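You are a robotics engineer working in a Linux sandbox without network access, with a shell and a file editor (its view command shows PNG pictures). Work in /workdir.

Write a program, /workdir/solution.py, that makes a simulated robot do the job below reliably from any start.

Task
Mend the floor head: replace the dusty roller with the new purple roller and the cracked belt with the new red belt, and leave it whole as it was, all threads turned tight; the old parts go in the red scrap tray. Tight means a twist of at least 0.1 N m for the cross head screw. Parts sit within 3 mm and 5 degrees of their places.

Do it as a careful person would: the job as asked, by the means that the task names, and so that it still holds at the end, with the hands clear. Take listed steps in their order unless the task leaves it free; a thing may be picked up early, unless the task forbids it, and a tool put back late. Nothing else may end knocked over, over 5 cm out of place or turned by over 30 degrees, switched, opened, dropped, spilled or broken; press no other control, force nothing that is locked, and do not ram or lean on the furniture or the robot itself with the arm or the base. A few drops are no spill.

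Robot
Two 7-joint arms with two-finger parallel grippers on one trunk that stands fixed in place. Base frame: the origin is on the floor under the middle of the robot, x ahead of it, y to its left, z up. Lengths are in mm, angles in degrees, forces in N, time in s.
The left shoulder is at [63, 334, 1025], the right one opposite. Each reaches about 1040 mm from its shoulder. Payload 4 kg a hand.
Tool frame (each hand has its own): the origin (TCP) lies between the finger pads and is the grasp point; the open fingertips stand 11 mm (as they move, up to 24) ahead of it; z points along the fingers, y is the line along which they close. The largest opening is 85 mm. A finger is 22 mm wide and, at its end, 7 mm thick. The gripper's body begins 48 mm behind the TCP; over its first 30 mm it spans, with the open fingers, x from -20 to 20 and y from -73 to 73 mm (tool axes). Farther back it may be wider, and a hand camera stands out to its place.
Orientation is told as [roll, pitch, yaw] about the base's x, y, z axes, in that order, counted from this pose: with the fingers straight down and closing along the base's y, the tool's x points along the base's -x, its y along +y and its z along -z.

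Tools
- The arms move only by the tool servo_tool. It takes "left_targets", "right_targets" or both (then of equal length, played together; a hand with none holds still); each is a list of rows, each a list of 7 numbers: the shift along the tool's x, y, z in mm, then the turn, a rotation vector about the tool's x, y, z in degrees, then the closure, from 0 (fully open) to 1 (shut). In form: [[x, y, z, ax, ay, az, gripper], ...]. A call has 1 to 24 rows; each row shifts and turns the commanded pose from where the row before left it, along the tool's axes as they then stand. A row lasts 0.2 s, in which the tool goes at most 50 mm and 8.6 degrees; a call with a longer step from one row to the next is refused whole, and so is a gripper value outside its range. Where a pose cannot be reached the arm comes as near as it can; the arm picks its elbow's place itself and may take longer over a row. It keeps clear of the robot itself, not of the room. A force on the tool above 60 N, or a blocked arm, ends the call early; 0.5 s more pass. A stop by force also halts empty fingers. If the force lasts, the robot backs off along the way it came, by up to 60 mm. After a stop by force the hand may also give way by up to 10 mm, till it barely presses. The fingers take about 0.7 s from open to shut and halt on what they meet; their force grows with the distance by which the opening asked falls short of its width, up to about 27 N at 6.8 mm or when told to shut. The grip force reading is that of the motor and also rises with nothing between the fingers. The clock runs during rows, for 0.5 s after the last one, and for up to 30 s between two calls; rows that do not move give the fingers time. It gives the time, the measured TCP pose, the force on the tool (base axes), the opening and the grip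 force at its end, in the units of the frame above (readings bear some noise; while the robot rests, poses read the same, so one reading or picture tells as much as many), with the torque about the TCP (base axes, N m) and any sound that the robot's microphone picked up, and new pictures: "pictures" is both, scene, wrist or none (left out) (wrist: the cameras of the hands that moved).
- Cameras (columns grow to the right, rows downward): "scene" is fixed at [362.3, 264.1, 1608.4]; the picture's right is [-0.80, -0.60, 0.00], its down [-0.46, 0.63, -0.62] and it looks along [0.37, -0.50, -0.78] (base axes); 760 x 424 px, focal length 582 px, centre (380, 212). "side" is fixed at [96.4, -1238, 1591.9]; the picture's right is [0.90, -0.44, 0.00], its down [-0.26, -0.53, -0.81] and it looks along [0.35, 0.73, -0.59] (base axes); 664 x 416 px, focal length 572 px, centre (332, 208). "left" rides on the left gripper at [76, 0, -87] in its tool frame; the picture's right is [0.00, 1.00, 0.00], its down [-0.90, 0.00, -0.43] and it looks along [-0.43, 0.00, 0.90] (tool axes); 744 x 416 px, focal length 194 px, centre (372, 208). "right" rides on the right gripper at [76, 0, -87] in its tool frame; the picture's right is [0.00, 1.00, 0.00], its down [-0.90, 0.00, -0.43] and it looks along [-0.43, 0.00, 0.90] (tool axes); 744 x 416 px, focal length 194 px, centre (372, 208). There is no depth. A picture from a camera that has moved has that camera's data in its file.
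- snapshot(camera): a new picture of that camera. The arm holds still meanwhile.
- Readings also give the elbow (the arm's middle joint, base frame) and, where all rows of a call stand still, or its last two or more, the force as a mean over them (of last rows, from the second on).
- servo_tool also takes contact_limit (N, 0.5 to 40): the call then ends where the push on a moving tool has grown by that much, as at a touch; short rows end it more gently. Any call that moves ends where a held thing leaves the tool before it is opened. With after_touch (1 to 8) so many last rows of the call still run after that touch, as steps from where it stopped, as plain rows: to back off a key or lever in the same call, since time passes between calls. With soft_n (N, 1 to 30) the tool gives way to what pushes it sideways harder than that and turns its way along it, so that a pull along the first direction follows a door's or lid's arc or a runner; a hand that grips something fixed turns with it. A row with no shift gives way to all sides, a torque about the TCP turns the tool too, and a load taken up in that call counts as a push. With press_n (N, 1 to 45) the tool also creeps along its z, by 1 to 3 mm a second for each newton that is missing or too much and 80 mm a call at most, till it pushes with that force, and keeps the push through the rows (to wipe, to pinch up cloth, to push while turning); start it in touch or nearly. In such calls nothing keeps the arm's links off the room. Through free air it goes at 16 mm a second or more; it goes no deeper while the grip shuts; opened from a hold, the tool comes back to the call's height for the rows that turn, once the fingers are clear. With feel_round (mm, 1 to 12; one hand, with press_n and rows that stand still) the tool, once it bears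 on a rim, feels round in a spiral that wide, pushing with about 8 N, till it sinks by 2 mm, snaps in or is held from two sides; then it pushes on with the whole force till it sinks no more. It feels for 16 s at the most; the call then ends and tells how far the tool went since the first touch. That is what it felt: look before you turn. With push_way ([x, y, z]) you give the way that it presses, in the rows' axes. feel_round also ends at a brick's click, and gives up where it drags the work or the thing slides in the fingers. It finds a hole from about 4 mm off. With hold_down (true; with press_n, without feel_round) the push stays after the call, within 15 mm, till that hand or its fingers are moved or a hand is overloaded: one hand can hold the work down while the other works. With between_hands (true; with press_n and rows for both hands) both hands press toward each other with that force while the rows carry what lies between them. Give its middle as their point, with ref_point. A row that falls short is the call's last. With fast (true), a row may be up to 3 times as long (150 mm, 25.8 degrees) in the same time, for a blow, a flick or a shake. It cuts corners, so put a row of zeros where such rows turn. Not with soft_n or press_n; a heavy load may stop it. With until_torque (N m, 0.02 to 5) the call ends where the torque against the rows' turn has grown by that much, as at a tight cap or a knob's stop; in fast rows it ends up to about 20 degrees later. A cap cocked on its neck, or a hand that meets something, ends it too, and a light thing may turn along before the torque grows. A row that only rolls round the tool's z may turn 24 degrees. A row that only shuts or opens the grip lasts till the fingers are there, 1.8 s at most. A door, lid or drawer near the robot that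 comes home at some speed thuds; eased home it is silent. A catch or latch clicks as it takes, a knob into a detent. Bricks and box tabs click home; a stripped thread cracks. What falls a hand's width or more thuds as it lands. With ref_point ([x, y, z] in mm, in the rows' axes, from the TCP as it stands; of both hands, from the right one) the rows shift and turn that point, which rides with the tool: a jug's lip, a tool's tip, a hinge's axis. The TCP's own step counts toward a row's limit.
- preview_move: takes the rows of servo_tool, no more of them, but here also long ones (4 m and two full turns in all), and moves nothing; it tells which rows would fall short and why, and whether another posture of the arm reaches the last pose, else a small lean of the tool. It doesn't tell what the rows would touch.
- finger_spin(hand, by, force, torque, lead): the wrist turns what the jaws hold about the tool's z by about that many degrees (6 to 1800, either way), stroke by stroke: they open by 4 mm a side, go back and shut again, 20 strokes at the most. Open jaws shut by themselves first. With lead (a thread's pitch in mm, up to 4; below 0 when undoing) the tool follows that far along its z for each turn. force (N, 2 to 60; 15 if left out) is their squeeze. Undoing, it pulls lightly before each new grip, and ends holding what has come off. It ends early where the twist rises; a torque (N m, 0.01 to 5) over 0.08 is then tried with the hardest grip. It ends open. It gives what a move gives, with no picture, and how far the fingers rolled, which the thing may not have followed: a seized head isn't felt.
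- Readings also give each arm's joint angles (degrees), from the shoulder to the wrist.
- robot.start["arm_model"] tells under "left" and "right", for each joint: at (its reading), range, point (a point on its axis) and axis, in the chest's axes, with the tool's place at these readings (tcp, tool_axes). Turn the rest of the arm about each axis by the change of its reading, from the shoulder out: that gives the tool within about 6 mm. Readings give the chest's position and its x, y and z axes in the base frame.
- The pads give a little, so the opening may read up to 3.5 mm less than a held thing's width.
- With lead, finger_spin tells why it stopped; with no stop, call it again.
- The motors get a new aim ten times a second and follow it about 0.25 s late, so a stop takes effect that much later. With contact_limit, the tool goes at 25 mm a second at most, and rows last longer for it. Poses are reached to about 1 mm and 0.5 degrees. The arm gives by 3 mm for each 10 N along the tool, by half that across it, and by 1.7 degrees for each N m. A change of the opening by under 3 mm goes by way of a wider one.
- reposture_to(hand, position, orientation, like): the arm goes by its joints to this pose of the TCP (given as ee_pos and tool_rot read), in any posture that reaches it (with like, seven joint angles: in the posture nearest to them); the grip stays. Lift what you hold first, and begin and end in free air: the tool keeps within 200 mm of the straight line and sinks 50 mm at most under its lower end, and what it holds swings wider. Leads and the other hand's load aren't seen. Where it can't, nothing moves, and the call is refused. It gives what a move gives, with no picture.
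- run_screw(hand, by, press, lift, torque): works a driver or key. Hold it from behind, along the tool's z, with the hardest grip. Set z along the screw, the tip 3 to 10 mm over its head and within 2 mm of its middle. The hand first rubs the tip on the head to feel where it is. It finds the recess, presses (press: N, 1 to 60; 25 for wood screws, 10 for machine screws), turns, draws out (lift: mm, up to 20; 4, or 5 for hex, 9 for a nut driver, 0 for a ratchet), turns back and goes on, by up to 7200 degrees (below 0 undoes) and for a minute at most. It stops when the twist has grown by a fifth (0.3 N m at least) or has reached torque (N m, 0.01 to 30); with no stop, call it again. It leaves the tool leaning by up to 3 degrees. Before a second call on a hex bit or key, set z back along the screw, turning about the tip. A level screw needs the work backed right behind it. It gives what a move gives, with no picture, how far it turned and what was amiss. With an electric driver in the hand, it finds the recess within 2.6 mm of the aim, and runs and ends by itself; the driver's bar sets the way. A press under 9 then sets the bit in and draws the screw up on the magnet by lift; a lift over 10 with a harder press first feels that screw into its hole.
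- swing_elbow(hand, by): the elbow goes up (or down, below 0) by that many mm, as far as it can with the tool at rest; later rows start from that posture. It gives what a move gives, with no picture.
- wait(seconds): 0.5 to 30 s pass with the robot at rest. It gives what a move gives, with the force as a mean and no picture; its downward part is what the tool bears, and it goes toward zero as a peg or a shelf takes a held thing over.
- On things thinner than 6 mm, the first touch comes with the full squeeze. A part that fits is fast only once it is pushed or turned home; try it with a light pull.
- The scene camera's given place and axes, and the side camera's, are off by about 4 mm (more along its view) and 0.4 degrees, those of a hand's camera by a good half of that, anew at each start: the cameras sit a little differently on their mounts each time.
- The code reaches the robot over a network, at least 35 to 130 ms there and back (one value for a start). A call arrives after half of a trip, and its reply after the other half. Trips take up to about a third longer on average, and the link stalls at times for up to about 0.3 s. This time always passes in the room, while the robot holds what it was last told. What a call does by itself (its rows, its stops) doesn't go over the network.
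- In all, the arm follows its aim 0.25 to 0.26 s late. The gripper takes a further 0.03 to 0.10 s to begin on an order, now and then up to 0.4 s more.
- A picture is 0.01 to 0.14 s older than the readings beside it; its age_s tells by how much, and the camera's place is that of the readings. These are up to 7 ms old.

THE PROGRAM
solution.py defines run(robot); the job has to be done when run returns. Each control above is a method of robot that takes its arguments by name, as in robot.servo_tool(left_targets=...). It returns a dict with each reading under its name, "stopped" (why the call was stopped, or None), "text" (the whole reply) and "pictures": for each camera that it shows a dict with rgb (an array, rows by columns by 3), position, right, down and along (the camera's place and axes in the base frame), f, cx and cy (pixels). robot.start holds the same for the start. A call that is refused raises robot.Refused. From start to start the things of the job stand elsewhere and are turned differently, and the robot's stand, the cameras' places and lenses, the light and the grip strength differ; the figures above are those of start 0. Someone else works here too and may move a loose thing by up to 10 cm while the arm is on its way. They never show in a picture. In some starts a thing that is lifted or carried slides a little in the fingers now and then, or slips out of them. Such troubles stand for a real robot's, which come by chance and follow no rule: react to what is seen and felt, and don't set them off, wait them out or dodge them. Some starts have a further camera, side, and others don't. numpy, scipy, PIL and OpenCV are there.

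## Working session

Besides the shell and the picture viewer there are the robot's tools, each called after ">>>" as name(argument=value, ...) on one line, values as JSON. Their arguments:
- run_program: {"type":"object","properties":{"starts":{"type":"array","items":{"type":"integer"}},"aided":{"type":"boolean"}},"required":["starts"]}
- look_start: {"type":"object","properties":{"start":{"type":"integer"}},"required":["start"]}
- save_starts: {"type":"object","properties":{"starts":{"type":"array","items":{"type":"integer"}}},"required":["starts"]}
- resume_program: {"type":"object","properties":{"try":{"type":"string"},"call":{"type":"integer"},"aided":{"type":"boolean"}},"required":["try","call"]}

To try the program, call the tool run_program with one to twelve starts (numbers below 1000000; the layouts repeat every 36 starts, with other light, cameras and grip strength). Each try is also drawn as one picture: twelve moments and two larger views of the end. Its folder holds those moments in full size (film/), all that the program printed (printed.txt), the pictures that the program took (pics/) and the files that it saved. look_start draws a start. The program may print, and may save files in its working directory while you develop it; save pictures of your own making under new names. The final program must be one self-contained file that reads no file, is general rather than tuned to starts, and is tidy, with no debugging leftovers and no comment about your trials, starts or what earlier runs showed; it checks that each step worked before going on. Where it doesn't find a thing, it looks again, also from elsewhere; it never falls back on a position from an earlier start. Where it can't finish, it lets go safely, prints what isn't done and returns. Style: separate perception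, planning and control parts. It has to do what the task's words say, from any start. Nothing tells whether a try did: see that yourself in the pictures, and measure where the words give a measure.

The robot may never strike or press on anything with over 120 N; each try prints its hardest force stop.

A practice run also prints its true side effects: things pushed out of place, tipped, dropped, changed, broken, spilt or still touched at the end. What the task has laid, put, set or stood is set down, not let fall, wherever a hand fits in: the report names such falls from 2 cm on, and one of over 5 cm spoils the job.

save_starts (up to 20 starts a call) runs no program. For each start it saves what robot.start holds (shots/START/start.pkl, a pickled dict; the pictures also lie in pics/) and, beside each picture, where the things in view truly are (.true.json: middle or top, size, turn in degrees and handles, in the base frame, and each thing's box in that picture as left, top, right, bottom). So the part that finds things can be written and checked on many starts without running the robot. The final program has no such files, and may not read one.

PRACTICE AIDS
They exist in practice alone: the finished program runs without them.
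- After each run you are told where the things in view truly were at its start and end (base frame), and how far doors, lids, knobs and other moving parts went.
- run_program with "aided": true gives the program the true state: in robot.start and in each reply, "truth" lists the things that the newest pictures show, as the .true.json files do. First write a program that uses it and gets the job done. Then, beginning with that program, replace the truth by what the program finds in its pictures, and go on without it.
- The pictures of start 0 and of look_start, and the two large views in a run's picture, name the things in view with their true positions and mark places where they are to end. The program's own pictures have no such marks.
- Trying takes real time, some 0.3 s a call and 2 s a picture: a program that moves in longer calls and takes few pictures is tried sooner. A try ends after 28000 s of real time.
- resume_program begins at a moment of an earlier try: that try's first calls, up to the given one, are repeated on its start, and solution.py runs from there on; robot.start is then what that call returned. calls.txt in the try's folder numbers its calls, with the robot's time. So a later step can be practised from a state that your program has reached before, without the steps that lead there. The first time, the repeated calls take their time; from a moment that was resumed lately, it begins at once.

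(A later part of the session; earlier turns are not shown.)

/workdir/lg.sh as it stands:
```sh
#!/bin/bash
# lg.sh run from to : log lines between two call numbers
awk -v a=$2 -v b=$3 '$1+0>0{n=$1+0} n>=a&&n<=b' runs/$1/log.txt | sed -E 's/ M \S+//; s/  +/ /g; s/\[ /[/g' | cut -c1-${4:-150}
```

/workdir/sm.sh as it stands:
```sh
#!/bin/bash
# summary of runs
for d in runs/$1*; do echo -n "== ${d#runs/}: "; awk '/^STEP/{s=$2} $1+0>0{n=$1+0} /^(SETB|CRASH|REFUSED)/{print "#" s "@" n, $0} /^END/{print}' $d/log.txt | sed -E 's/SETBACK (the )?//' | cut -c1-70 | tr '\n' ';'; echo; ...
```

>>> run_program(starts=[41,45,43,38,49,51,56,60,37,39,52,48], aided=true)

```text
start 41: the program ran to its end; ended at 1033 s after 503 calls; force stops 0; side effects: none; picture: runs/049_start41/film.png
truly, at the start (base frame, mm): purple roller middle [552.0, -298.0, 743.0], turned -90.0 degrees; red belt middle [584.0, -485.0, 741.0], turned -90.0 degrees; yellow belt cover middle [685.0, -196.0, 767.0], turned -90.0 degrees; grey sole plate middle [685.0, -313.0, 786.0], turned -90.0 degrees; cross head screw middle [693.0, -238.0, 781.0], turned -90.0 degrees; cross head screw middle [741.0, -255.0, 781.0], turned -90.0 degrees; dusty roller middle [647.0, -303.0, 760.0], turned -90.0 degrees; scrap top [658.0, -620.0, 724.0], turned -90.0 degrees; electric cross screwdriver middle [829.0, -510.0, 879.0], turned -90.0 degrees
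truly, at the end (base frame, mm): purple roller middle [647.0, -303.0, 760.0], turned -90.0 degrees; red belt middle [676.0, -199.0, 760.0], turned -90.0 degrees; yellow belt cover middle [686.0, -196.0, 767.0], turned -90.0 degrees; grey sole plate middle [686.0, -313.0, 786.0], turned -90.0 degrees; cross head screw middle [693.0, -238.0, 781.0], turned -153.0 degrees; cross head screw middle [693.0, -404.0, 781.0], turned -121.0 degrees; cross head screw middle [741.0, -255.0, 781.0], turned 172.0 degrees; dusty roller middle [657.0, -641.0, 742.0], turned 0.0 degrees; cracked belt middle [659.0, -594.0, 737.0], turned -90.0 degrees; scrap top [659.0, -620.0, 724.0], turned -90.0 degrees; blue mailer right inner wall middle [560.0, 331.0, 721.0], turned to 0.0 degrees (shut 90.0, open 0.0); blue mailer right front ear middle [476.0, 411.0, 721.0], turned to -0.0 degrees (shut 90.0, open 0.0); blue mailer right wall top middle [560.0, 365.0, 721.0], turned to 0.0 degrees (shut 90.0, open 0.0); blue mailer right outer wall middle [560.0, 400.0, 721.0], turned to -0.0 degrees (shut 90.0, open 0.0); electric cross screwdriver middle [829.0, -508.0, 879.0], turned -89.0 degrees; address label middle [713.0, 200.0, 795.0], turned -90.0 degrees
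truly, parts that move: blue mailer right front ear turns from 90 (shut) to 0 (open) degrees: -0 at the start, -0 to -0 on the way, -0 at the end; blue mailer right inner wall turns from 90 (shut) to 0 (open) degrees: 0 at the start, 0 to 0 on the way, 0 at the end; blue mailer right wall top turns from 90 (shut) to 0 (open) degrees: 0 at the start, 0 to 0 on the way, 0 at the end; blue mailer right outer wall turns from 90 (shut) to 0 (open) degrees: -0 at the start, -0 to -0 on the way, -0 at the end; blue mailer right back ear turns from 90 (shut) to 0 (open) degrees: 0 at the start, 0 to 0 on the way, 0 at the end; blue mailer front wall turns from 90 (shut) to 0 (open) degrees: 0 at the start, 0 to 0 on the way, 0 at the end; way bar (green end pushed in: it drives in; red: o slides from -5 (shut) to 5 (open) mm: -5 at the start, -5 to 5 on the way, 5 at the end; electric cross screwdriver shaft turns from 0 (shut) to 360 (open) degrees: 0 at the start, 0 to 12150.3 on the way, 4916.7 at the end
ok 2

start 45: the program ran to its end; ended at 774 s after 391 calls; force stops 0; side effects: none; picture: runs/049_start45/film.png
truly, at the start (base frame, mm): purple roller middle [552.0, -248.0, 743.0], turned -90.0 degrees; red belt middle [842.0, -364.0, 724.0], turned -87.0 degrees; yellow belt cover middle [685.0, -146.0, 767.0], turned -90.0 degrees; grey sole plate middle [685.0, -263.0, 786.0], turned -90.0 degrees; cross head screw middle [693.0, -188.0, 781.0], turned -90.0 degrees; cross head screw middle [693.0, -354.0, 781.0], turned -90.0 degrees; cross head screw middle [741.0, -205.0, 781.0], turned -90.0 degrees; cross head screw middle [741.0, -340.0, 781.0], turned -90.0 degrees; dusty roller middle [647.0, -253.0, 760.0], turned -90.0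 degrees; scrap top [658.0, -570.0, 724.0], turned -90.0 degrees; electric cross screwdriver middle [829.0, -460.0, 879.0], turned -90.0 degrees; red scrap tray middle [658.0, -570.0, 732.0], turned -90.0 degrees; yellow bristle strip middle [610.0, -725.0, 785.0], turned -90.0 degrees; green bristle strip middle [660.0, -725.0, 785.0], turned -90.0 degrees
truly, at the end (base frame, mm): purple roller middle [647.0, -254.0, 760.0], turned -90.0 degrees; red belt middle [676.0, -149.0, 760.0], turned -90.0 degrees; yellow belt cover middle [685.0, -146.0, 767.0], turned -90.0 degrees; grey sole plate middle [625.0, 61.0, 730.0], turned 0.0 degrees; cross head screw middle [550.0, 69.0, 726.0], turned 139.0 degrees; cross head screw middle [717.0, 69.0, 726.0], turned 116.0 degrees; cross head screw middle [568.0, 117.0, 726.0], turned 129.0 degrees; cross head screw middle [702.0, 117.0, 726.0], turned 85.0 degrees; dusty roller middle [659.0, -587.0, 743.0], turned -180.0 degrees; cracked belt middle [659.0, -542.0, 737.0], turned -89.0 degrees; scrap top [658.0, -569.0, 724.0], turned -90.0 degrees; address label middle [713.0, 250.0, 795.0], turned -90.0 degrees; label feeder middle [761.0, 250.0, 757.0], turned -90.0 degrees; blue mailer right inner wall middle [560.0, 381.0, 721.0], turned to 0.0 degrees (shut 90.0, open 0.0); blue mailer right wall top middle [560.0, 415.0, 721.0], turned to 0.0 degrees (shut 90.0, open 0.0); blue mailer right outer wall middle [560.0, 450.0, 721.0], turned to -0.0 degrees (shut 90.0, open 0.0)
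truly, parts that move: blue mailer right inner wall turns from 90 (shut) to 0 (open) degrees: 0 at the start, 0 to 0 on the way, 0 at the end; blue mailer right wall top turns from 90 (shut) to 0 (open) degrees: 0 at the start, 0 to 0 on the way, 0 at the end; blue mailer right front ear turns from 90 (shut) to 0 (open) degrees: -0 at the start, -0 to -0 on the way, -0 at the end; blue mailer right outer wall turns from 90 (shut) to 0 (open) degrees: -0 at the start, -0 to -0 on the way, -0 at the end; way bar (green end pushed in: it drives in; red: o slides from -5 (shut) to 5 (open) mm: -5 at the start, -5 to -5 on the way, -5 at the end; electric cross screwdriver shaft turns from 0 (shut) to 360 (open) degrees: 0 at the start, 0 to 12106.8 on the way, 12106.8 at the end; blue mailer right back ear turns from 90 (shut) to 0 (open) degrees: 0 at the start, 0 to 0 on the way, 0 at the end
FAILED ['10:right arm fell short of a pose', '10:right arm fell short of a pose']

start 43: the program ran to its end; ended at 346 s after 176 calls; force stops 0; side effects: none; picture: runs/049_start43/film.png
truly, at the start (base frame, mm): purple roller middle [552.0, -248.0, 743.0], turned -90.0 degrees; red belt middle [500.0, -442.0, 724.0], turned 11.0 degrees; yellow belt cover middle [685.0, -146.0, 767.0], turned -90.0 degrees; grey sole plate middle [685.0, -263.0, 786.0], turned -90.0 degrees; cross head screw middle [693.0, -188.0, 781.0], turned -90.0 degrees; cross head screw middle [741.0, -205.0, 781.0], turned -90.0 degrees; dusty roller middle [647.0, -253.0, 760.0], turned -90.0 degrees; scrap top [658.0, -570.0, 724.0], turned -90.0 degrees; electric cross screwdriver middle [829.0, -460.0, 879.0], turned -90.0 degrees; red scrap tray middle [658.0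, -570.0, 732.0], turned -90.0 degrees; way bar (green end pushed in: it drives in; red: o middle [834.0, -460.0, 828.0], slid to -5.0 (shut -5.0, open 5.0)
truly, at the end (base frame, mm): purple roller middle [552.0, -248.0, 743.0], turned -90.0 degrees; red belt middle [500.0, -442.0, 724.0], turned 11.0 degrees; yellow belt cover middle [685.0, -146.0, 767.0], turned -90.0 degrees; grey sole plate middle [617.0, -29.0, 758.0], turned -102.0 degrees; cross head screw middle [639.0, 38.0, 728.0], turned 134.0 degrees; cross head screw middle [607.0, -115.0, 785.0], turned -22.0 degrees; cross head screw middle [683.0, 13.0, 734.0], turned 110.0 degrees; cross head screw middle [709.0, 16.0, 726.0], turned 73.0 degrees; dusty roller middle [647.0, -253.0, 760.0], turned -90.0 degrees; scrap top [658.0, -570.0, 724.0], turned -90.0 degrees; address label middle [713.0, 250.0, 795.0], turned -90.0 degrees; blue mailer right inner wall middle [560.0, 381.0, 721.0], turned to 0.0 degrees (shut 90.0, open 0.0); blue mailer right wall top middle [560.0, 415.0, 721.0], turned to 0.0 degrees (shut 90.0, open 0.0); blue mailer right front ear middle [477.0, 461.0, 721.0], turned to -0.0 degrees (shut 90.0, open 0.0); blue mailer right outer wall middle [560.0, 450.0, 721.0], turned to -0.0 degrees (shut 90.0, open 0.0); label feeder middle [761.0, 250.0, 757.0], turned -90.0 degrees
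truly, parts that move: way bar (green end pushed in: it drives in; red: o slides from -5 (shut) to 5 (open) mm: -5 at the start, -5 to -5 on the way, -5 at the end; blue mailer right inner wall turns from 90 (shut) to 0 (open) degrees: 0 at the start, 0 to 0 on the way, 0 at the end; blue mailer right wall top turns from 90 (shut) to 0 (open) degrees: 0 at the start, 0 to 0 on the way, 0 at the end; blue mailer right front ear turns from 90 (shut) to 0 (open) degrees: -0 at the start, -0 to -0 on the way, -0 at the end; blue mailer right outer wall turns from 90 (shut) to 0 (open) degrees: -0 at the start, -0 to -0 on the way, -0 at the end; blue mailer right back ear turns from 90 (shut) to 0 (open) degrees: 0 at the start, 0 to 0 on the way, 0 at the end; electric cross screwdriver shaft turns from 0 (shut) to 360 (open) degrees: 0 at the start, 0 to 11424.6 on the way, 11424.6 at the end
FAILED ['3:right arm fell short of a pose', '3:right arm fell short of a pose']

start 38: the program ran to its end; ended at 289 s after 146 calls; force stops 0; side effects: none; picture: runs/049_start38/film.png
truly, at the start (base frame, mm): purple roller middle [694.0, -57.0, 738.0], turned 170.0 degrees; red belt middle [504.0, -199.0, 724.0], turned -110.0 degrees; yellow belt cover middle [685.0, -146.0, 767.0], turned -90.0 degrees; grey sole plate middle [685.0, -263.0, 786.0], turned -90.0 degrees; dusty roller middle [647.0, -253.0, 760.0], turned -90.0 degrees; scrap top [658.0, -570.0, 724.0], turned -90.0 degrees; electric cross screwdriver middle [829.0, -460.0, 879.0], turned -90.0 degrees; way bar (green end pushed in: it drives in; red: o middle [834.0, -460.0, 828.0], slid to -5.0 (shut -5.0, open 5.0); address label middle [713.0, 250.0, 795.0], turned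 -90.0 degrees; red scrap tray middle [658.0, -570.0, 732.0], turned -90.0 degrees; electric cross screwdriver shaft middle [828.0, -460.0, 775.0], turned to 0.0 degrees (shut 0.0, open 360.0); yellow bristle strip middle [610.0, -725.0, 785.0], turned -90.0 degrees; label feeder middle [761.0, 250.0, 757.0], turned -90.0 degrees
truly, at the end (base frame, mm): purple roller middle [697.0, -49.0, 739.0], turned 170.0 degrees; red belt middle [504.0, -199.0, 724.0], turned -110.0 degrees; yellow belt cover middle [685.0, -146.0, 767.0], turned -90.0 degrees; grey sole plate middle [483.0, 52.0, 729.0], turned -53.0 degrees; cross head screw middle [443.0, 117.0, 722.0], turned -72.0 degrees; cross head screw middle [543.0, -16.0, 727.0], turned 34.0 degrees; cross head screw middle [491.0, 132.0, 726.0], turned -171.0 degrees; cross head screw middle [575.0, 23.0, 727.0], turned -145.0 degrees; dusty roller middle [647.0, -253.0, 760.0], turned -90.0 degrees; scrap top [658.0, -570.0, 724.0], turned -90.0 degrees; address label middle [713.0, 250.0, 795.0], turned -90.0 degrees; blue mailer right inner wall middle [560.0, 381.0, 721.0], turned to 0.0 degrees (shut 90.0, open 0.0); label feeder middle [761.0, 250.0, 757.0], turned -90.0 degrees; blue mailer right wall top middle [560.0, 415.0, 721.0], turned to 0.0 degrees (shut 90.0, open 0.0); blue mailer right outer wall middle [560.0, 450.0, 721.0], turned to -0.0 degrees (shut 90.0, open 0.0); blue mailer right front ear middle [476.0, 461.0, 721.0], turned to -0.0 degrees (shut 90.0, open 0.0)
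truly, parts that move: way bar (green end pushed in: it drives in; red: o slides from -5 (shut) to 5 (open) mm: -5 at the start, -5 to -5 on the way, -5 at the end; electric cross screwdriver shaft turns from 0 (shut) to 360 (open) degrees: 0 at the start, 0 to 11148.8 on the way, 11148.8 at the end; blue mailer right inner wall turns from 90 (shut) to 0 (open) degrees: 0 at the start, 0 to 0 on the way, 0 at the end; blue mailer right wall top turns from 90 (shut) to 0 (open) degrees: 0 at the start, 0 to 0 on the way, 0 at the end; blue mailer right front ear turns from 90 (shut) to 0 (open) degrees: -0 at the start, -0 to -0 on the way, -0 at the end; blue mailer right outer wall turns from 90 (shut) to 0 (open) degrees: -0 at the start, -0 to -0 on the way, -0 at the end; blue mailer right back ear turns from 90 (shut) to 0 (open) degrees: 0 at the start, 0 to 0 on the way, 0 at the end
FAILED ['3:right arm fell short of a pose', '3:right arm fell short of a pose']

start 49: the program ran to its end; ended at 1080 s after 539 calls; force stops 0; side effects: none; picture: runs/049_start49/film.png
truly, at the start (base frame, mm): purple roller middle [552.0, -298.0, 743.0], turned -90.0 degrees; red belt middle [753.0, -462.0, 733.0], turned 52.0 degrees; yellow belt cover middle [685.0, -196.0, 767.0], turned -90.0 degrees; grey sole plate middle [685.0, -313.0, 786.0], turned -90.0 degrees; cross head screw middle [693.0, -238.0, 781.0], turned -90.0 degrees; cross head screw middle [741.0, -255.0, 781.0], turned -90.0 degrees; dusty roller middle [647.0, -303.0, 760.0], turned -90.0 degrees; scrap top [658.0, -620.0, 724.0], turned -90.0 degrees; yellow bristle strip middle [610.0, -775.0, 785.0], turned -90.0 degrees; red scrap tray middle [658.0, -620.0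, 732.0], turned -90.0 degrees; electric cross screwdriver middle [829.0, -510.0, 879.0], turned -90.0 degrees; green bristle strip middle [660.0, -775.0, 785.0], turned -90.0 degrees
truly, at the end (base frame, mm): purple roller middle [647.0, -303.0, 760.0], turned -90.0 degrees; red belt middle [675.0, -199.0, 760.0], turned -89.0 degrees; yellow belt cover middle [685.0, -196.0, 767.0], turned -90.0 degrees; grey sole plate middle [685.0, -314.0, 786.0], turned -90.0 degrees; cross head screw middle [693.0, -404.0, 781.0], turned -27.0 degrees; dusty roller middle [654.0, -634.0, 742.0], turned 180.0 degrees; cracked belt middle [657.0, -594.0, 737.0], turned -90.0 degrees; scrap top [658.0, -620.0, 724.0], turned -90.0 degrees; blue mailer right inner wall middle [560.0, 331.0, 721.0], turned to 0.0 degrees (shut 90.0, open 0.0); blue mailer right front ear middle [477.0, 411.0, 721.0], turned to -0.0 degrees (shut 90.0, open 0.0); blue mailer right wall top middle [560.0, 365.0, 721.0], turned to 0.0 degrees (shut 90.0, open 0.0); blue mailer right outer wall middle [560.0, 400.0, 721.0], turned to -0.0 degrees (shut 90.0, open 0.0); electric cross screwdriver middle [827.0, -511.0, 879.0], turned -90.0 degrees; address label middle [713.0, 200.0, 795.0], turned -90.0 degrees; red scrap tray middle [658.0, -620.0, 732.0], turned -90.0 degrees; way bar (green end pushed in: it drives in; red: o middle [822.0, -511.0, 828.0], slid to 5.0 (shut -5.0, open 5.0)
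truly, parts that move: blue mailer right front ear turns from 90 (shut) to 0 (open) degrees: -0 at the start, -0 to -0 on the way, -0 at the end; blue mailer right inner wall turns from 90 (shut) to 0 (open) degrees: 0 at the start, 0 to 0 on the way, 0 at the end; blue mailer right wall top turns from 90 (shut) to 0 (open) degrees: 0 at the start, 0 to 0 on the way, 0 at the end; blue mailer right outer wall turns from 90 (shut) to 0 (open) degrees: -0 at the start, -0 to -0 on the way, -0 at the end; blue mailer right back ear turns from 90 (shut) to 0 (open) degrees: 0 at the start, 0 to 0 on the way, 0 at the end; blue mailer front wall turns from 90 (shut) to 0 (open) degrees: 0 at the start, 0 to 0 on the way, 0 at the end; way bar (green end pushed in: it drives in; red: o slides from -5 (shut) to 5 (open) mm: -5 at the start, -5 to 5 on the way, 5 at the end; electric cross screwdriver shaft turns from 0 (shut) to 360 (open) degrees: 0 at the start, 0 to 10529.3 on the way, 3325 at the end
ok 2

start 51: the program ran to its end; ended at 268 s after 147 calls; force stops 0; side effects: fh sole is still touched; picture: runs/049_start51/film.png
truly, at the start (base frame, mm): purple roller middle [717.0, -46.0, 738.0], turned -3.0 degrees; red belt middle [582.0, -404.0, 724.0], turned -30.0 degrees; yellow belt cover middle [685.0, -146.0, 767.0], turned -90.0 degrees; grey sole plate middle [685.0, -263.0, 786.0], turned -90.0 degrees; cross head screw middle [693.0, -188.0, 781.0], turned -90.0 degrees; cross head screw middle [741.0, -205.0, 781.0], turned -90.0 degrees; dusty roller middle [647.0, -253.0, 760.0], turned -90.0 degrees; scrap top [658.0, -570.0, 724.0], turned -90.0 degrees; electric cross screwdriver middle [829.0, -460.0, 879.0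], turned -90.0 degrees; red scrap tray middle [658.0, -570.0, 732.0], turned -90.0 degrees; yellow bristle strip middle [610.0, -725.0, 785.0], turned -90.0 degrees; way bar (green end pushed in: it drives in; red: o middle [834.0, -460.0, 828.0], slid to -5.0 (shut -5.0, open 5.0); green bristle strip middle [660.0, -725.0, 785.0], turned -90.0 degrees; address label middle [713.0, 250.0, 795.0], turned -90.0 degrees; green bristle strip middle [710.0, -725.0, 785.0], turned -90.0 degrees; electric cross screwdriver shaft middle [828.0, -460.0, 775.0], turned to 0.0 degrees (shut 0.0, open 360.0)
truly, at the end (base frame, mm): purple roller middle [757.0, 119.0, 738.0], turned -19.0 degrees; red belt middle [582.0, -404.0, 724.0], turned -30.0 degrees; yellow belt cover middle [719.0, -71.0, 741.0], turned 77.0 degrees; grey sole plate middle [618.0, 72.0, 787.0], turned 1.0 degrees; cross head screw middle [545.0, 80.0, 775.0], turned -12.0 degrees; cross head screw middle [707.0, 78.0, 798.0], turned 71.0 degrees; cross head screw middle [562.0, 128.0, 775.0], turned 149.0 degrees; cross head screw middle [857.0, 101.0, 724.0], turned -23.0 degrees; dusty roller middle [647.0, -253.0, 760.0], turned -90.0 degrees; cracked belt middle [676.0, -149.0, 760.0], turned -90.0 degrees; scrap top [658.0, -570.0, 724.0], turned -90.0 degrees; address label middle [713.0, 250.0, 795.0], turned -90.0 degrees; label feeder middle [761.0, 250.0, 757.0], turned -90.0 degrees; blue mailer right inner wall middle [560.0, 381.0, 721.0], turned to 0.0 degrees (shut 90.0, open 0.0); blue mailer right wall top middle [560.0, 415.0, 721.0], turned to 0.0 degrees (shut 90.0, open 0.0); blue mailer right outer wall middle [560.0, 450.0, 721.0], turned to -0.0 degrees (shut 90.0, open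 0.0)
truly, parts that move: way bar (green end pushed in: it drives in; red: o slides from -5 (shut) to 5 (open) mm: -5 at the start, -5 to -5 on the way, -5 at the end; electric cross screwdriver shaft turns from 0 (shut) to 360 (open) degrees: 0 at the start, 0 to 11531.4 on the way, 11531.4 at the end; blue mailer right inner wall turns from 90 (shut) to 0 (open) degrees: 0 at the start, 0 to 0 on the way, 0 at the end; blue mailer right wall top turns from 90 (shut) to 0 (open) degrees: 0 at the start, 0 to 0 on the way, 0 at the end; blue mailer right front ear turns from 90 (shut) to 0 (open) degrees: -0 at the start, -0 to -0 on the way, -0 at the end; blue mailer right outer wall turns from 90 (shut) to 0 (open) degrees: -0 at the start, -0 to -0 on the way, -0 at the end; blue mailer front wall turns from 90 (shut) to 0 (open) degrees: 0 at the start, 0 to 0 on the way, 0 at the end
FAILED ['3:e is no room for the sole plat', '3:e is no room for the sole plat']

start 56: the program ran to its end; ended at 285 s after 151 calls; force stops 0; side effects: none; picture: runs/049_start56/film.png
truly, at the start (base frame, mm): purple roller middle [604.0, -30.0, 738.0], turned -28.0 degrees; red belt middle [539.0, -486.0, 724.0], turned 148.0 degrees; yellow belt cover middle [685.0, -146.0, 767.0], turned -90.0 degrees; grey sole plate middle [685.0, -263.0, 786.0], turned -90.0 degrees; dusty roller middle [647.0, -253.0, 760.0], turned -90.0 degrees; scrap top [658.0, -570.0, 724.0], turned -90.0 degrees; electric cross screwdriver middle [829.0, -460.0, 879.0], turned -90.0 degrees; red scrap tray middle [658.0, -570.0, 732.0], turned -90.0 degrees; address label middle [713.0, 250.0, 795.0], turned -90.0 degrees; yellow bristle strip middle [610.0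, -725.0, 785.0], turned -90.0 degrees; way bar (green end pushed in: it drives in; red: o middle [834.0, -460.0, 828.0], slid to -5.0 (shut -5.0, open 5.0); green bristle strip middle [660.0, -725.0, 785.0], turned -90.0 degrees; label feeder middle [761.0, 250.0, 757.0], turned -90.0 degrees; green bristle strip middle [710.0, -725.0, 785.0], turned -90.0 degrees
truly, at the end (base frame, mm): purple roller middle [691.0, -100.0, 738.0], turned 0.0 degrees; red belt middle [539.0, -486.0, 724.0], turned 148.0 degrees; yellow belt cover middle [685.0, -146.0, 767.0], turned -90.0 degrees; grey sole plate middle [624.0, 31.0, 730.0], turned -1.0 degrees; cross head screw middle [561.0, -6.0, 724.0], turned -80.0 degrees; cross head screw middle [740.0, 55.0, 724.0], turned -147.0 degrees; cross head screw middle [568.0, 110.0, 724.0], turned 22.0 degrees; cross head screw middle [758.0, 48.0, 724.0], turned -40.0 degrees; dusty roller middle [647.0, -253.0, 760.0], turned -90.0 degrees; scrap top [658.0, -570.0, 724.0], turned -90.0 degrees; address label middle [713.0, 250.0, 795.0], turned -90.0 degrees; label feeder middle [761.0, 250.0, 757.0], turned -90.0 degrees; blue mailer right inner wall middle [560.0, 381.0, 721.0], turned to 0.0 degrees (shut 90.0, open 0.0); blue mailer right wall top middle [560.0, 415.0, 721.0], turned to 0.0 degrees (shut 90.0, open 0.0); blue mailer right front ear middle [477.0, 461.0, 721.0], turned to -0.0 degrees (shut 90.0, open 0.0); leaflet middle [907.0, -135.0, 868.0], turned -90.0 degrees
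truly, parts that move: way bar (green end pushed in: it drives in; red: o slides from -5 (shut) to 5 (open) mm: -5 at the start, -5 to -5 on the way, -5 at the end; blue mailer right inner wall turns from 90 (shut) to 0 (open) degrees: 0 at the start, 0 to 0 on the way, 0 at the end; blue mailer right wall top turns from 90 (shut) to 0 (open) degrees: 0 at the start, 0 to 0 on the way, 0 at the end; blue mailer right front ear turns from 90 (shut) to 0 (open) degrees: -0 at the start, -0 to -0 on the way, -0 at the end; blue mailer right outer wall turns from 90 (shut) to 0 (open) degrees: -0 at the start, -0 to -0 on the way, -0 at the end; blue mailer right back ear turns from 90 (shut) to 0 (open) degrees: 0 at the start, 0 to 0 on the way, 0 at the end; electric cross screwdriver shaft turns from 0 (shut) to 360 (open) degrees: 0 at the start, 0 to 11393.3 on the way, 11393.3 at the end
FAILED ['3:right arm fell short of a pose', '3:right arm fell short of a pose']

start 60: the program ran to its end; ended at 811 s after 406 calls; force stops 0; side effects: none; picture: runs/049_start60/film.png
truly, at the start (base frame, mm): purple roller middle [552.0, -248.0, 743.0], turned -90.0 degrees; red belt middle [754.0, -431.0, 733.0], turned -10.0 degrees; yellow belt cover middle [685.0, -146.0, 767.0], turned -90.0 degrees; grey sole plate middle [685.0, -263.0, 786.0], turned -90.0 degrees; dusty roller middle [647.0, -253.0, 760.0], turned -90.0 degrees; scrap top [658.0, -570.0, 724.0], turned -90.0 degrees; address label middle [713.0, 250.0, 795.0], turned -90.0 degrees; leaflet middle [902.0, -96.0, 868.0], turned -92.0 degrees
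truly, at the end (base frame, mm): purple roller middle [647.0, -254.0, 760.0], turned -90.0 degrees; red belt middle [676.0, -149.0, 760.0], turned -90.0 degrees; yellow belt cover middle [685.0, -146.0, 767.0], turned -90.0 degrees; grey sole plate middle [625.0, 63.0, 730.0], turned 1.0 degrees; cross head screw middle [549.0, 71.0, 726.0], turned 12.0 degrees; cross head screw middle [716.0, 71.0, 726.0], turned -71.0 degrees; cross head screw middle [566.0, 119.0, 726.0], turned 145.0 degrees; cross head screw middle [701.0, 120.0, 726.0], turned 63.0 degrees; dusty roller middle [659.0, -587.0, 743.0], turned -179.0 degrees; cracked belt middle [660.0, -543.0, 737.0], turned -89.0 degrees; scrap top [658.0, -570.0, 724.0], turned -90.0 degrees; address label middle [713.0, 250.0, 795.0], turned -90.0 degrees; label feeder middle [761.0, 250.0, 757.0], turned -90.0 degrees; blue mailer right inner wall middle [560.0, 381.0, 721.0], turned to 0.0 degrees (shut 90.0, open 0.0); blue mailer right wall top middle [560.0, 415.0, 721.0], turned to 0.0 degrees (shut 90.0, open 0.0); blue mailer right outer wall middle [560.0, 450.0, 721.0], turned to -0.0 degrees (shut 90.0, open 0.0)
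truly, parts that move: blue mailer right inner wall turns from 90 (shut) to 0 (open) degrees: 0 at the start, 0 to 0 on the way, 0 at the end; blue mailer right wall top turns from 90 (shut) to 0 (open) degrees: 0 at the start, 0 to 0 on the way, 0 at the end; blue mailer right front ear turns from 90 (shut) to 0 (open) degrees: -0 at the start, -0 to -0 on the way, -0 at the end; blue mailer right outer wall turns from 90 (shut) to 0 (open) degrees: -0 at the start, -0 to -0 on the way, -0 at the end; blue mailer right back ear turns from 90 (shut) to 0 (open) degrees: 0 at the start, 0 to 0 on the way, 0 at the end; blue mailer front wall turns from 90 (shut) to 0 (open) degrees: 0 at the start, 0 to 0 on the way, 0 at the end; way bar (green end pushed in: it drives in; red: o slides from -5 (shut) to 5 (open) mm: -5 at the start, -5 to -5 on the way, -5 at the end; electric cross screwdriver shaft turns from 0 (shut) to 360 (open) degrees: 0 at the start, 0 to 12881.3 on the way, 12881.3 at the end
FAILED ['10:right arm fell short of a pose', '10:right arm fell short of a pose']

start 37: the program ran to its end; ended at 318 s after 174 calls; force stops 0; side effects: none; picture: runs/049_start37/film.png
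truly, at the start (base frame, mm): purple roller middle [552.0, -248.0, 743.0], turned -90.0 degrees; red belt middle [619.0, -402.0, 733.0], turned 72.0 degrees; yellow belt cover middle [685.0, -146.0, 767.0], turned -90.0 degrees; grey sole plate middle [685.0, -263.0, 786.0], turned -90.0 degrees; cross head screw middle [693.0, -188.0, 781.0], turned -90.0 degrees; cross head screw middle [693.0, -354.0, 781.0], turned -90.0 degrees; cross head screw middle [741.0, -205.0, 781.0], turned -90.0 degrees; dusty roller middle [647.0, -253.0, 760.0], turned -90.0 degrees; scrap top [658.0, -570.0, 724.0], turned -90.0 degrees; electric cross screwdriver middle [829.0, -460.0, 879.0], turned -90.0 degrees; red scrap tray middle [658.0, -570.0, 732.0], turned -90.0 degrees; way bar (green end pushed in: it drives in; red: o middle [834.0, -460.0, 828.0], slid to -5.0 (shut -5.0, open 5.0); electric cross screwdriver shaft middle [828.0, -460.0, 775.0], turned to 0.0 degrees (shut 0.0, open 360.0); yellow bristle strip middle [610.0, -725.0, 785.0], turned -90.0 degrees; green bristle strip middle [660.0, -725.0, 785.0], turned -90.0 degrees; green bristle strip middle [710.0, -725.0, 785.0], turned -90.0 degrees
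truly, at the end (base frame, mm): purple roller middle [552.0, -248.0, 743.0], turned -90.0 degrees; red belt middle [619.0, -402.0, 733.0], turned 72.0 degrees; yellow belt cover middle [742.0, -47.0, 741.0], turned -1.0 degrees; grey sole plate middle [624.0, 60.0, 730.0], turned -180.0 degrees; cross head screw middle [685.0, 18.0, 730.0], turned -49.0 degrees; cross head screw middle [760.0, -35.0, 727.0], turned 24.0 degrees; cross head screw middle [682.0, 4.0, 726.0], turned -127.0 degrees; cross head screw middle [791.0, 152.0, 721.0], turned -170.0 degrees; dusty roller middle [647.0, -253.0, 760.0], turned -90.0 degrees; cracked belt middle [676.0, -150.0, 760.0], turned -91.0 degrees; scrap top [658.0, -570.0, 724.0], turned -90.0 degrees; leaflet middle [886.0, -97.0, 868.0], turned -86.0 degrees; address label middle [713.0, 250.0, 795.0], turned -90.0 degrees; label feeder middle [761.0, 250.0, 757.0], turned -90.0 degrees; blue mailer right inner wall middle [560.0, 381.0, 721.0], turned to 0.0 degrees (shut 90.0, open 0.0); blue mailer right wall top middle [560.0, 415.0, 721.0], turned to 0.0 degrees (shut 90.0, open 0.0)
truly, parts that move: way bar (green end pushed in: it drives in; red: o slides from -5 (shut) to 5 (open) mm: -5 at the start, -5 to -5 on the way, -5 at the end; electric cross screwdriver shaft turns from 0 (shut) to 360 (open) degrees: 0 at the start, 0 to 10779.1 on the way, 10779.1 at the end; blue mailer right inner wall turns from 90 (shut) to 0 (open) degrees: 0 at the start, 0 to 0 on the way, 0 at the end; blue mailer right wall top turns from 90 (shut) to 0 (open) degrees: 0 at the start, 0 to 0 on the way, 0 at the end; blue mailer right front ear turns from 90 (shut) to 0 (open) degrees: -0 at the start, -0 to -0 on the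 way, -0 at the end; blue mailer right outer wall turns from 90 (shut) to 0 (open) degrees: -0 at the start, -0 to -0 on the way, -0 at the end
FAILED ['4:belt cover is out of reach', '4:belt cover is out of reach']

start 39: the program ran to its end; ended at 655 s after 350 calls; force stops 0; side effects: none; picture: runs/049_start39/film.png
truly, at the start (base frame, mm): purple roller middle [552.0, -248.0, 743.0], turned -90.0 degrees; red belt middle [611.0, -476.0, 733.0], turned -113.0 degrees; yellow belt cover middle [685.0, -146.0, 767.0], turned -90.0 degrees; grey sole plate middle [685.0, -263.0, 786.0], turned -90.0 degrees; dusty roller middle [647.0, -253.0, 760.0], turned -90.0 degrees; scrap top [658.0, -570.0, 724.0], turned -90.0 degrees; address label middle [713.0, 250.0, 795.0], turned -90.0 degrees; yellow bristle strip middle [610.0, -725.0, 785.0], turned -90.0 degrees; label feeder middle [761.0, 250.0, 757.0], turned -90.0 degrees; red scrap tray middle [658.0, -570.0, 732.0], turned -90.0 degrees; electric cross screwdriver middle [829.0, -460.0, 879.0], turned -90.0 degrees; green bristle strip middle [660.0, -725.0, 785.0], turned -90.0 degrees
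truly, at the end (base frame, mm): purple roller middle [647.0, -253.0, 760.0], turned -90.0 degrees; red belt middle [676.0, -149.0, 760.0], turned -89.0 degrees; yellow belt cover middle [686.0, -146.0, 767.0], turned -90.0 degrees; grey sole plate middle [626.0, 62.0, 730.0], turned 0.0 degrees; cross head screw middle [550.0, 69.0, 726.0], turned -171.0 degrees; cross head screw middle [716.0, 70.0, 726.0], turned 102.0 degrees; cross head screw middle [784.0, -197.0, 732.0], turned 16.0 degrees; cross head screw middle [692.0, 112.0, 729.0], turned 155.0 degrees; dusty roller middle [657.0, -586.0, 743.0], turned -180.0 degrees; cracked belt middle [658.0, -542.0, 737.0], turned -89.0 degrees; scrap top [658.0, -569.0, 724.0], turned -90.0 degrees; address label middle [713.0, 250.0, 795.0], turned -90.0 degrees; label feeder middle [761.0, 250.0, 757.0], turned -90.0 degrees; blue mailer right inner wall middle [560.0, 381.0, 721.0], turned to 0.0 degrees (shut 90.0, open 0.0); blue mailer right wall top middle [560.0, 415.0, 721.0], turned to 0.0 degrees (shut 90.0, open 0.0); blue mailer right outer wall middle [560.0, 450.0, 721.0], turned to -0.0 degrees (shut 90.0, open 0.0)
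truly, parts that move: blue mailer right inner wall turns from 90 (shut) to 0 (open) degrees: 0 at the start, 0 to 0 on the way, 0 at the end; blue mailer right wall top turns from 90 (shut) to 0 (open) degrees: 0 at the start, 0 to 0 on the way, 0 at the end; blue mailer right front ear turns from 90 (shut) to 0 (open) degrees: -0 at the start, -0 to -0 on the way, -0 at the end; blue mailer right outer wall turns from 90 (shut) to 0 (open) degrees: -0 at the start, -0 to -0 on the way, -0 at the end; blue mailer right back ear turns from 90 (shut) to 0 (open) degrees: 0 at the start, 0 to 0 on the way, 0 at the end; blue mailer front wall turns from 90 (shut) to 0 (open) degrees: 0 at the start, 0 to 0 on the way, 0 at the end; way bar (green end pushed in: it drives in; red: o slides from -5 (shut) to 5 (open) mm: -5 at the start, -5 to -5 on the way, -5 at the end; electric cross screwdriver shaft turns from 0 (shut) to 360 (open) degrees: 0 at the start, 0 to 13691.4 on the way, 13691.4 at the end
FAILED ['10:right arm fell short of a pose', '10:right arm fell short of a pose']

start 52: the program ran to its end; ended at 579 s after 294 calls; force stops 0; side effects: none; picture: runs/049_start52/film.png
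truly, at the start (base frame, mm): purple roller middle [552.0, -248.0, 743.0], turned -90.0 degrees; red belt middle [827.0, -327.0, 724.0], turned 52.0 degrees; yellow belt cover middle [685.0, -146.0, 767.0], turned -90.0 degrees; grey sole plate middle [685.0, -263.0, 786.0], turned -90.0 degrees; cross head screw middle [693.0, -188.0, 781.0], turned -90.0 degrees; cross head screw middle [741.0, -205.0, 781.0], turned -90.0 degrees; dusty roller middle [647.0, -253.0, 760.0], turned -90.0 degrees; scrap top [658.0, -570.0, 724.0], turned -90.0 degrees; red scrap tray middle [658.0, -570.0, 732.0], turned -90.0 degrees; yellow bristle strip middle [610.0, -725.0, 785.0], turned -90.0 degrees; electric cross screwdriver middle [829.0, -460.0, 879.0], turned -90.0 degrees; green bristle strip middle [660.0, -725.0, 785.0], turned -90.0 degrees; way bar (green end pushed in: it drives in; red: o middle [834.0, -460.0, 828.0], slid to -5.0 (shut -5.0, open 5.0)
truly, at the end (base frame, mm): purple roller middle [647.0, -253.0, 760.0], turned -90.0 degrees; red belt middle [827.0, -327.0, 724.0], turned 52.0 degrees; yellow belt cover middle [688.0, -52.0, 747.0], turned -90.0 degrees; grey sole plate middle [626.0, 63.0, 730.0], turned 0.0 degrees; cross head screw middle [551.0, 70.0, 726.0], turned 83.0 degrees; cross head screw middle [716.0, 70.0, 726.0], turned -50.0 degrees; cross head screw middle [568.0, 118.0, 726.0], turned -153.0 degrees; cross head screw middle [703.0, 117.0, 726.0], turned -27.0 degrees; dusty roller middle [657.0, -592.0, 742.0], turned -179.0 degrees; scrap top [657.0, -570.0, 724.0], turned -90.0 degrees; electric cross screwdriver shaft middle [828.0, -460.0, 775.0], turned to 12226.5 degrees (shut 0.0, open 360.0); way bar (green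 end pushed in: it drives in; red: o middle [834.0, -460.0, 828.0], slid to -5.0 (shut -5.0, open 5.0); electric cross screwdriver middle [829.0, -460.0, 879.0], turned -90.0 degrees; leaflet middle [929.0, -140.0, 868.0], turned -90.0 degrees; red scrap tray middle [657.0, -570.0, 732.0], turned -90.0 degrees; blue mailer right inner wall middle [560.0, 381.0, 721.0], turned to 0.0 degrees (shut 90.0, open 0.0)
truly, parts that move: way bar (green end pushed in: it drives in; red: o slides from -5 (shut) to 5 (open) mm: -5 at the start, -5 to -5 on the way, -5 at the end; blue mailer right inner wall turns from 90 (shut) to 0 (open) degrees: 0 at the start, 0 to 0 on the way, 0 at the end; blue mailer right wall top turns from 90 (shut) to 0 (open) degrees: 0 at the start, 0 to 0 on the way, 0 at the end; blue mailer right front ear turns from 90 (shut) to 0 (open) degrees: -0 at the start, -0 to -0 on the way, -0 at the end; blue mailer right outer wall turns from 90 (shut) to 0 (open) degrees: -0 at the start, -0 to -0 on the way, -0 at the end; electric cross screwdriver shaft turns from 0 (shut) to 360 (open) degrees: 0 at the start, 0 to 12226.5 on the way, 12226.5 at the end; blue mailer right back ear turns from 90 (shut) to 0 (open) degrees: 0 at the start, 0 to 0 on the way, 0 at the end
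FAILED ['8:thing is in the way of the new', '8:thing is in the way of the new']

start 48: the program ran to its end; ended at 348 s after 187 calls; force stops 0; side effects: none; picture: runs/049_start48/film.png
truly, at the start (base frame, mm): purple roller middle [552.0, -248.0, 743.0], turned -90.0 degrees; red belt middle [629.0, -394.0, 724.0], turned -94.0 degrees; yellow belt cover middle [685.0, -146.0, 767.0], turned -90.0 degrees; grey sole plate middle [685.0, -263.0, 786.0], turned -90.0 degrees; dusty roller middle [647.0, -253.0, 760.0], turned -90.0 degrees; scrap top [658.0, -570.0, 724.0], turned -90.0 degrees; electric cross screwdriver middle [829.0, -460.0, 879.0], turned -90.0 degrees; red scrap tray middle [658.0, -570.0, 732.0], turned -90.0 degrees; way bar (green end pushed in: it drives in; red: o middle [834.0, -460.0, 828.0], slid to -5.0 (shut -5.0, open 5.0); yellow bristle strip middle [610.0, -725.0, 785.0], turned -90.0 degrees; green bristle strip middle [660.0, -725.0, 785.0], turned -90.0 degrees
truly, at the end (base frame, mm): purple roller middle [552.0, -248.0, 743.0], turned -90.0 degrees; red belt middle [629.0, -394.0, 724.0], turned -94.0 degrees; yellow belt cover middle [692.0, -64.0, 741.0], turned 59.0 degrees; grey sole plate middle [625.0, 61.0, 730.0], turned 0.0 degrees; cross head screw middle [550.0, 69.0, 726.0], turned 22.0 degrees; cross head screw middle [715.0, 67.0, 726.0], turned 95.0 degrees; cross head screw middle [567.0, 117.0, 726.0], turned 88.0 degrees; cross head screw middle [702.0, 117.0, 726.0], turned -12.0 degrees; dusty roller middle [647.0, -253.0, 760.0], turned -90.0 degrees; cracked belt middle [676.0, -149.0, 760.0], turned -90.0 degrees; scrap top [658.0, -570.0, 724.0], turned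 -90.0 degrees; leaflet middle [919.0, -139.0, 868.0], turned -90.0 degrees; address label middle [713.0, 250.0, 795.0], turned -90.0 degrees; label feeder middle [761.0, 250.0, 757.0], turned -90.0 degrees; blue mailer right inner wall middle [560.0, 381.0, 721.0], turned to 0.0 degrees (shut 90.0, open 0.0); blue mailer right wall top middle [560.0, 415.0, 721.0], turned to 0.0 degrees (shut 90.0, open 0.0)
truly, parts that move: way bar (green end pushed in: it drives in; red: o slides from -5 (shut) to 5 (open) mm: -5 at the start, -5 to -5 on the way, -5 at the end; blue mailer right inner wall turns from 90 (shut) to 0 (open) degrees: 0 at the start, 0 to 0 on the way, 0 at the end; blue mailer right wall top turns from 90 (shut) to 0 (open) degrees: 0 at the start, 0 to 0 on the way, 0 at the end; blue mailer right front ear turns from 90 (shut) to 0 (open) degrees: -0 at the start, -0 to -0 on the way, -0 at the end; blue mailer right outer wall turns from 90 (shut) to 0 (open) degrees: -0 at the start, -0 to -0 on the way, -0 at the end; blue mailer right back ear turns from 90 (shut) to 0 (open) degrees: 0 at the start, 0 to 0 on the way, 0 at the end; electric cross screwdriver shaft turns from 0 (shut) to 360 (open) degrees: 0 at the start, 0 to 11005.8 on the way, 11005.8 at the end
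FAILED ['4:fingers missed the belt cover', '4:fingers missed the belt cover']
```

```bash
cd /workdir; ./sm.sh 049 | sed 's/right arm fell short of a pose/SHORT/g'
```

```text
== 049_start37: #3@121 there is no clear place under the sole plate;#3@129 there is no clear place under the sole plate;#3@136 there is no clear place under the sole plate;#4@153 belt cover is out of reach;#4@160 belt cover is out of reach;#4@167 belt cover is out of reach;#4@174 belt cover is out of reach;
== 049_start38: #3@118 sole plate slipped out of the fingers;#3@138 SHORT;#3@140 SHORT;#3@142 SHORT;#3@144 SHORT;#3@146 SHORT;
== 049_start39: #3@124 sole plate slipped out of the fingers;#10@338 SHORT;#10@340 SHORT;#10@342 SHORT;#10@346 SHORT;#10@350 SHORT;
== 049_start41: #6@188 fingers missed the dusty roller;#6@218 fingers missed the dusty roller;END real 1703;
== 049_start43: #3@132 sole plate slipped out of the fingers;#3@167 fingers missed the sole plate;#3@172 SHORT;#3@174 SHORT;#3@176 SHORT;
== 049_start45: #7@211 new roller slipped out of the fingers;#7@232 new roller slipped out of the fingers;#10@379 SHORT;#10@381 SHORT;#10@383 SHORT;#10@385 SHORT;#10@387 SHORT;#10@389 SHORT;#10@391 SHORT;
== 049_start48: #4@134 fingers missed the belt cover;#4@151 fingers missed the belt cover;#4@169 fingers missed the belt cover;#4@187 fingers missed the belt cover;
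== 049_start49: #7@234 robot refused a call (row 1 steps farther than a row can; nothi;#7@234 REFUSED servo_tool the robot refused a call (row 1 steps farthe;#12@513 screwdriver does not go into its stand;END real 1875;
== 049_start51: #3@121 there is no clear place under the sole plate;#3@130 there is no room for the sole plate;#3@138 there is no room for the sole plate;#3@147 there is no room for the sole plate;
== 049_start52: #8@240 something is in the way of the new belt;#8@256 something is in the way of the new belt;#8@275 something is in the way of the new belt;#8@294 something is in the way of the new belt;
== 049_start56: #3@138 sole plate slipped out of the fingers;#3@143 SHORT;#3@145 SHORT;#3@147 SHORT;#3@149 SHORT;#3@151 SHORT;
== 049_start60: #6@196 fingers missed the dusty roller;#8@280 something is in the way of the new belt;#10@394 SHORT;#10@396 SHORT;#10@398 SHORT;#10@400 SHORT;#10@402 SHORT;#10@404 SHORT;#10@406 SHORT;
```

```bash
cd /workdir; ./lg.sh 049_start37 113 124 170; echo; ./lg.sh 049_start51 114 124 170; echo;  ./lg.sh 049_start48 113 134 170
```

```text
113 r 7 c 714.6,-272.6,808 0,0,90.3 F 0.5,0,-1 w 32.2 
114 r 2 714.6,-272.5,808.3 0,0,90.3 F 0.8,-0.6,1.2 w 16.2 
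115 r 10 c 715.1,-272.8,837.8 -0.1,0,90.3 F -0.6,0.4,-1.1 w 16.2 
116 VIEW 26 right
GAUGE sole plate [684.6 -265.1 816.6] [-0.3 -0.1 0.3] d [-0. -0.5 1.9] [-0.3 0. -0. ] 1.00 106 | T [685, -264, 816] -90.0 0
118 r 24 614.2,-88.9,812.8 3.5,0.2,174.3 F 0.7,1.3,-1 w 16.2 
119 r 11 633.3,92.1,788.9 3.6,-0.3,180 F -0.6,0.2,-0.2 w 16.2 
120 r 19 c 633.4,92.3,768.8 3.6,-0.4,180 F -0.4,-0.5,-0.8 w 16.2 row 8: touch
121 r 3 633.6,92.1,799.7 3.5,-0.3,179.9 F 0.1,0.1,-0.2 w 16.2 
SETBACK there is no clear place under the sole plate
122 r 0 s 633.5,92,799.2 3.6,-0.3,179.9 F 0.1,-0.7,-2.1 w 16.2 
123 l 3 450.8,301,1050.5 -0.3,-0.1,90 F 0,-0.7,-0.1 w 85.2 
124 VIEW 27 right
GAUGE sole plate [629.5 59.9 774.1] [-8.6 -2.9 90. ] d [0. -4.6 -5. ] [-7.4 -0. -0. ] 1.00 112 | T [630, 60, 774] 0.0 9

114 r 2 715.4,-271.7,808.2 0.2,-0.1,90.3 F -2.6,-0.3,0 w 15.9 
115 r 10 c 716.3,-271.7,838.2 0.1,-0.1,90.4 F 0.2,0.4,-0.4 w 15.9 
116 VIEW 26 right
GAUGE sole plate [685.7 -264.3 811.8] [-0. 0.1 0.4] d [-0. -0.6 -3.8] [-0.1 0. -0. ] 1.00 112 | T [686, -263, 816] -90.0 0
118 r 24 614.6,-84.3,814.8 3.4,0.2,174.6 F 0.4,-0.3,-1.3 w 15.9 heard: thud
119 r 11 623.1,103.5,793.3 3.6,-0.1,-179.7 F -0.2,-0.2,-0.9 w 15.9 
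120 r 19 c 623.8,104.1,781.2 3.5,0.1,-179.7 F 0.2,-0.5,0.4 w 15.9 row 6: touch
121 r 3 622.6,103.3,810.9 3.6,-0.1,-179.7 F 0.4,-0.3,0.1 w 15.9 
SETBACK there is no clear place under the sole plate
122 r 0 s 622.6,103.3,810.9 3.6,-0.1,-179.7 F 0.7,0,-1.3 w 15.9 
123 l 3 449.6,300.4,1051 0.2,0.1,90 F 0.3,0.4,-0.6 w 85.4 
124 VIEW 27 right
GAUGE sole plate [620.4 71.1 785.6] [-6.5 -0.9 90.4] d [-0. -5.7 -0.2] [-4.7 0. -0. ] 0.99 120 | T [619, 72, 787] 1.0 6

113 r 2 715.2,-272.9,808.7 -0.1,0.1,90.4 F 0,-0.1,0.2 w 16.1 
114 r 10 c 715.3,-272.9,838.2 -0.1,0.1,90.4 F -0.7,1,-1.2 w 16.1 
115 VIEW 26 right
GAUGE sole plate [684.8 -265.3 815. ] [-0.5 -0.1 0.4] d [-0. -0.7 -0. ] [-0.4 0. -0. ] 1.00 114 | T [685, -264, 815] -90.0 0
117 r 24 614.9,-90.3,813.9 3.3,0.4,174.4 F -0.8,0.3,-1.2 w 16.1 
118 r 11 634.4,91.7,790.2 3.6,-0.2,180 F 0.1,-0.5,-2 w 16.1 
119 r 19 c 633.5,92,757 3.6,-0.4,179.9 F -0.6,-0.3,-0.8 w 16.1 row 14: touch
120 r 1 634.6,91.7,757 3.5,-0.4,179.9 F -0.9,-0.3,-0.7 w 29.9 
121 r 6 634.5,94.4,801.2 3.5,-0.4,179.9 F 0.5,-0.6,0 w 29.9 
STEP 4 take off the belt cover call 121 t 239.7 real 509
122 r 21 720.6,-45.1,866.2 -1.9,-2.6,36.1 F 0.7,-0.1,-0.5 w 29.9 
123 r 1 720.6,-45.1,866.1 -1.9,-2.5,36.1 F 0.5,-0.3,0 w 85.1 
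124 VIEW 27 right
125 r 6 728.6,-165.9,865.6 -1.6,-2.7,27.2 F -0.5,0.4,-0.1 w 85.1 
126 VIEW 28 right
SPOT belt cover [689.7 -71.7 745.5] [-0. -0. -14.2] | T [692, -64, 741] 59.0 90
128 r 1 728.6,-165.4,866.2 -1.6,-2.7,27 F 0.7,0.1,0.8 w 27.5 
129 r 20 691.2,-69,861 0.1,-0.1,165.7 F 0.1,0.4,0.7 w 27.5 
130 VIEW 29 right
131 r 7 c 690,-69.8,830.9 0.1,-0.1,165.7 F 0.1,-0.4,0.1 w 27.5 
132 r 5 c 690.4,-69.1,814.3 0.1,-0.1,165.7 F 0,0.1,0 w 27.5 
133 r 7 c 690.1,-68.9,786 0.1,-0.1,165.7 F -0.7,-0.5,-0.4 w 27.5 
134 r 2 690.1,-69,786 0.1,-0.1,165.7 F -0.2,-0.2,0 w 0.0 
SETBACK the fingers missed the belt cover
```

```bash
cd /workdir; ./lg.sh 049_start38 115 118 250; echo; ./lg.sh 049_start39 119 124 250; echo;  ./lg.sh 049_start43 128 132 250; echo; ./lg.sh 049_start56 134 138 250; echo; ./lg.sh 049_start45 208 211 250;  ./lg.sh 049_start45 229 232 250
```

```text
115 r 10 c 716.8,-271.6,837.8 -0.1,-0.2,90.2 F 0.7,0.8,-0.9 w 15.9 
116 VIEW 26 right
GAUGE sole plate [686.3 -263.3 810.3] [-0.1 -0.1 0.2] d [0. -0.3 -4.4] [-0.3 -0. -0. ] 1.00 112 | T [687, -263, 814] -90.0 0
118 r 24 615.9,-79,816.9 3.3,0.2,168.6 F 0.2,-0.3,-0.7 w 0.0 row 24: the held thing left the tool; the commanded pose is now the measured one
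SETBACK the sole plate slipped out of the fingers

119 VIEW 26 right
120 r 7 c 716.1,-273.5,852.5 -0.2,0.5,90.2 F -0.3,0.3,-0.6 w 32.2 
121 r 5 c 714.4,-273.1,836.5 -0.3,0.5,90.2 F 0,-0.2,0.9 w 32.2 
122 r 7 c 714.2,-270.6,808.4 -0.3,0.5,90.2 F 0.3,0.9,0 w 32.2 
123 r 2 714.6,-270.6,808.7 -0.3,0.5,90.2 F 0.5,-0.8,0 w 16.0 
124 r 10 c 716.3,-270.2,837.8 -0.3,0.5,90.2 F -0.5,0.8,-0.1 w 0.1 
SETBACK the sole plate slipped out of the fingers

128 r 2 714.6,-271.8,808.7 -0.1,-0.1,90.1 F 1.5,-0.3,-0.1 w 16.2 
129 r 10 c 714.3,-271.5,837.7 0,-0.1,90.1 F -0.1,0.1,-0.8 w 16.2 
130 VIEW 28 right
GAUGE sole plate [683.8 -262.6 815.7] [-0.1 -0. 0.1] d [-0. -0.3 0.9] [-0.2 0. -0. ] 0.99 107 | T [684, -263, 815] -90.0 0
132 r 24 614.6,-88.4,813.1 3.6,0.1,174.3 F -0.9,-0.1,0.8 w 0.0 row 24: the held thing left the tool; the commanded pose is now the measured one
SETBACK the sole plate slipped out of the fingers

134 r 2 715.4,-272.8,809 -0.2,-0.2,89.7 F -2,-0.4,0.2 w 15.8 
135 r 10 c 715.9,-272.3,838.3 -0.3,-0.2,89.7 F -0.2,0.5,-1.1 w 15.8 
136 VIEW 30 right
GAUGE sole plate [685.6 -264.5 814.2] [0.9 -0.3 -0.3] d [-0. -0.8 -0.7] [0.7 0. -0. ] 1.00 110 | T [686, -263, 815] -90.0 0
138 r 21 629.4,88.2,843.4 3.1,1.3,176.2 F -1,1.1,-0.7 w 0.3 row 18: the held thing left the tool; the commanded pose is now the measured one
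SETBACK the sole plate slipped out of the fingers

208 r 5 c 553.2,-252.3,788.8 1,0.2,90 F -0.1,0,-0.1 w 50.6 
209 r 7 c 551.8,-252.7,761.7 1,0.2,90 F 1,0.2,-0.3 w 50.6 
210 r 2 551.9,-252.5,762.1 1,0.2,90 F 0.2,0.7,0.6 w 36.9 
211 r 14 c 551.6,-253.3,805.7 1,0.2,90 F -0.3,-0.2,0 w 0.0 row 14: the held thing left the tool; the commanded pose is now the measured one
SETBACK the new roller slipped out of the fingers
229 r 5 c 551.4,-255.1,789 0,0,90.2 F 0.7,0.1,0.7 w 50.3 
230 r 7 c 551.1,-254,760.8 0,0,90.2 F 0.2,0.3,-0.5 w 50.3 
231 r 2 551.1,-254,761 -0.1,0.1,90.3 F 0.1,-0.5,0.3 w 36.6 
232 r 14 c 551,-254.2,787.6 0,0,90.2 F 0.2,-0.2,0.7 w 0.0 row 9: the held thing left the tool; the commanded pose is now the measured one
SETBACK the new roller slipped out of the fingers
```

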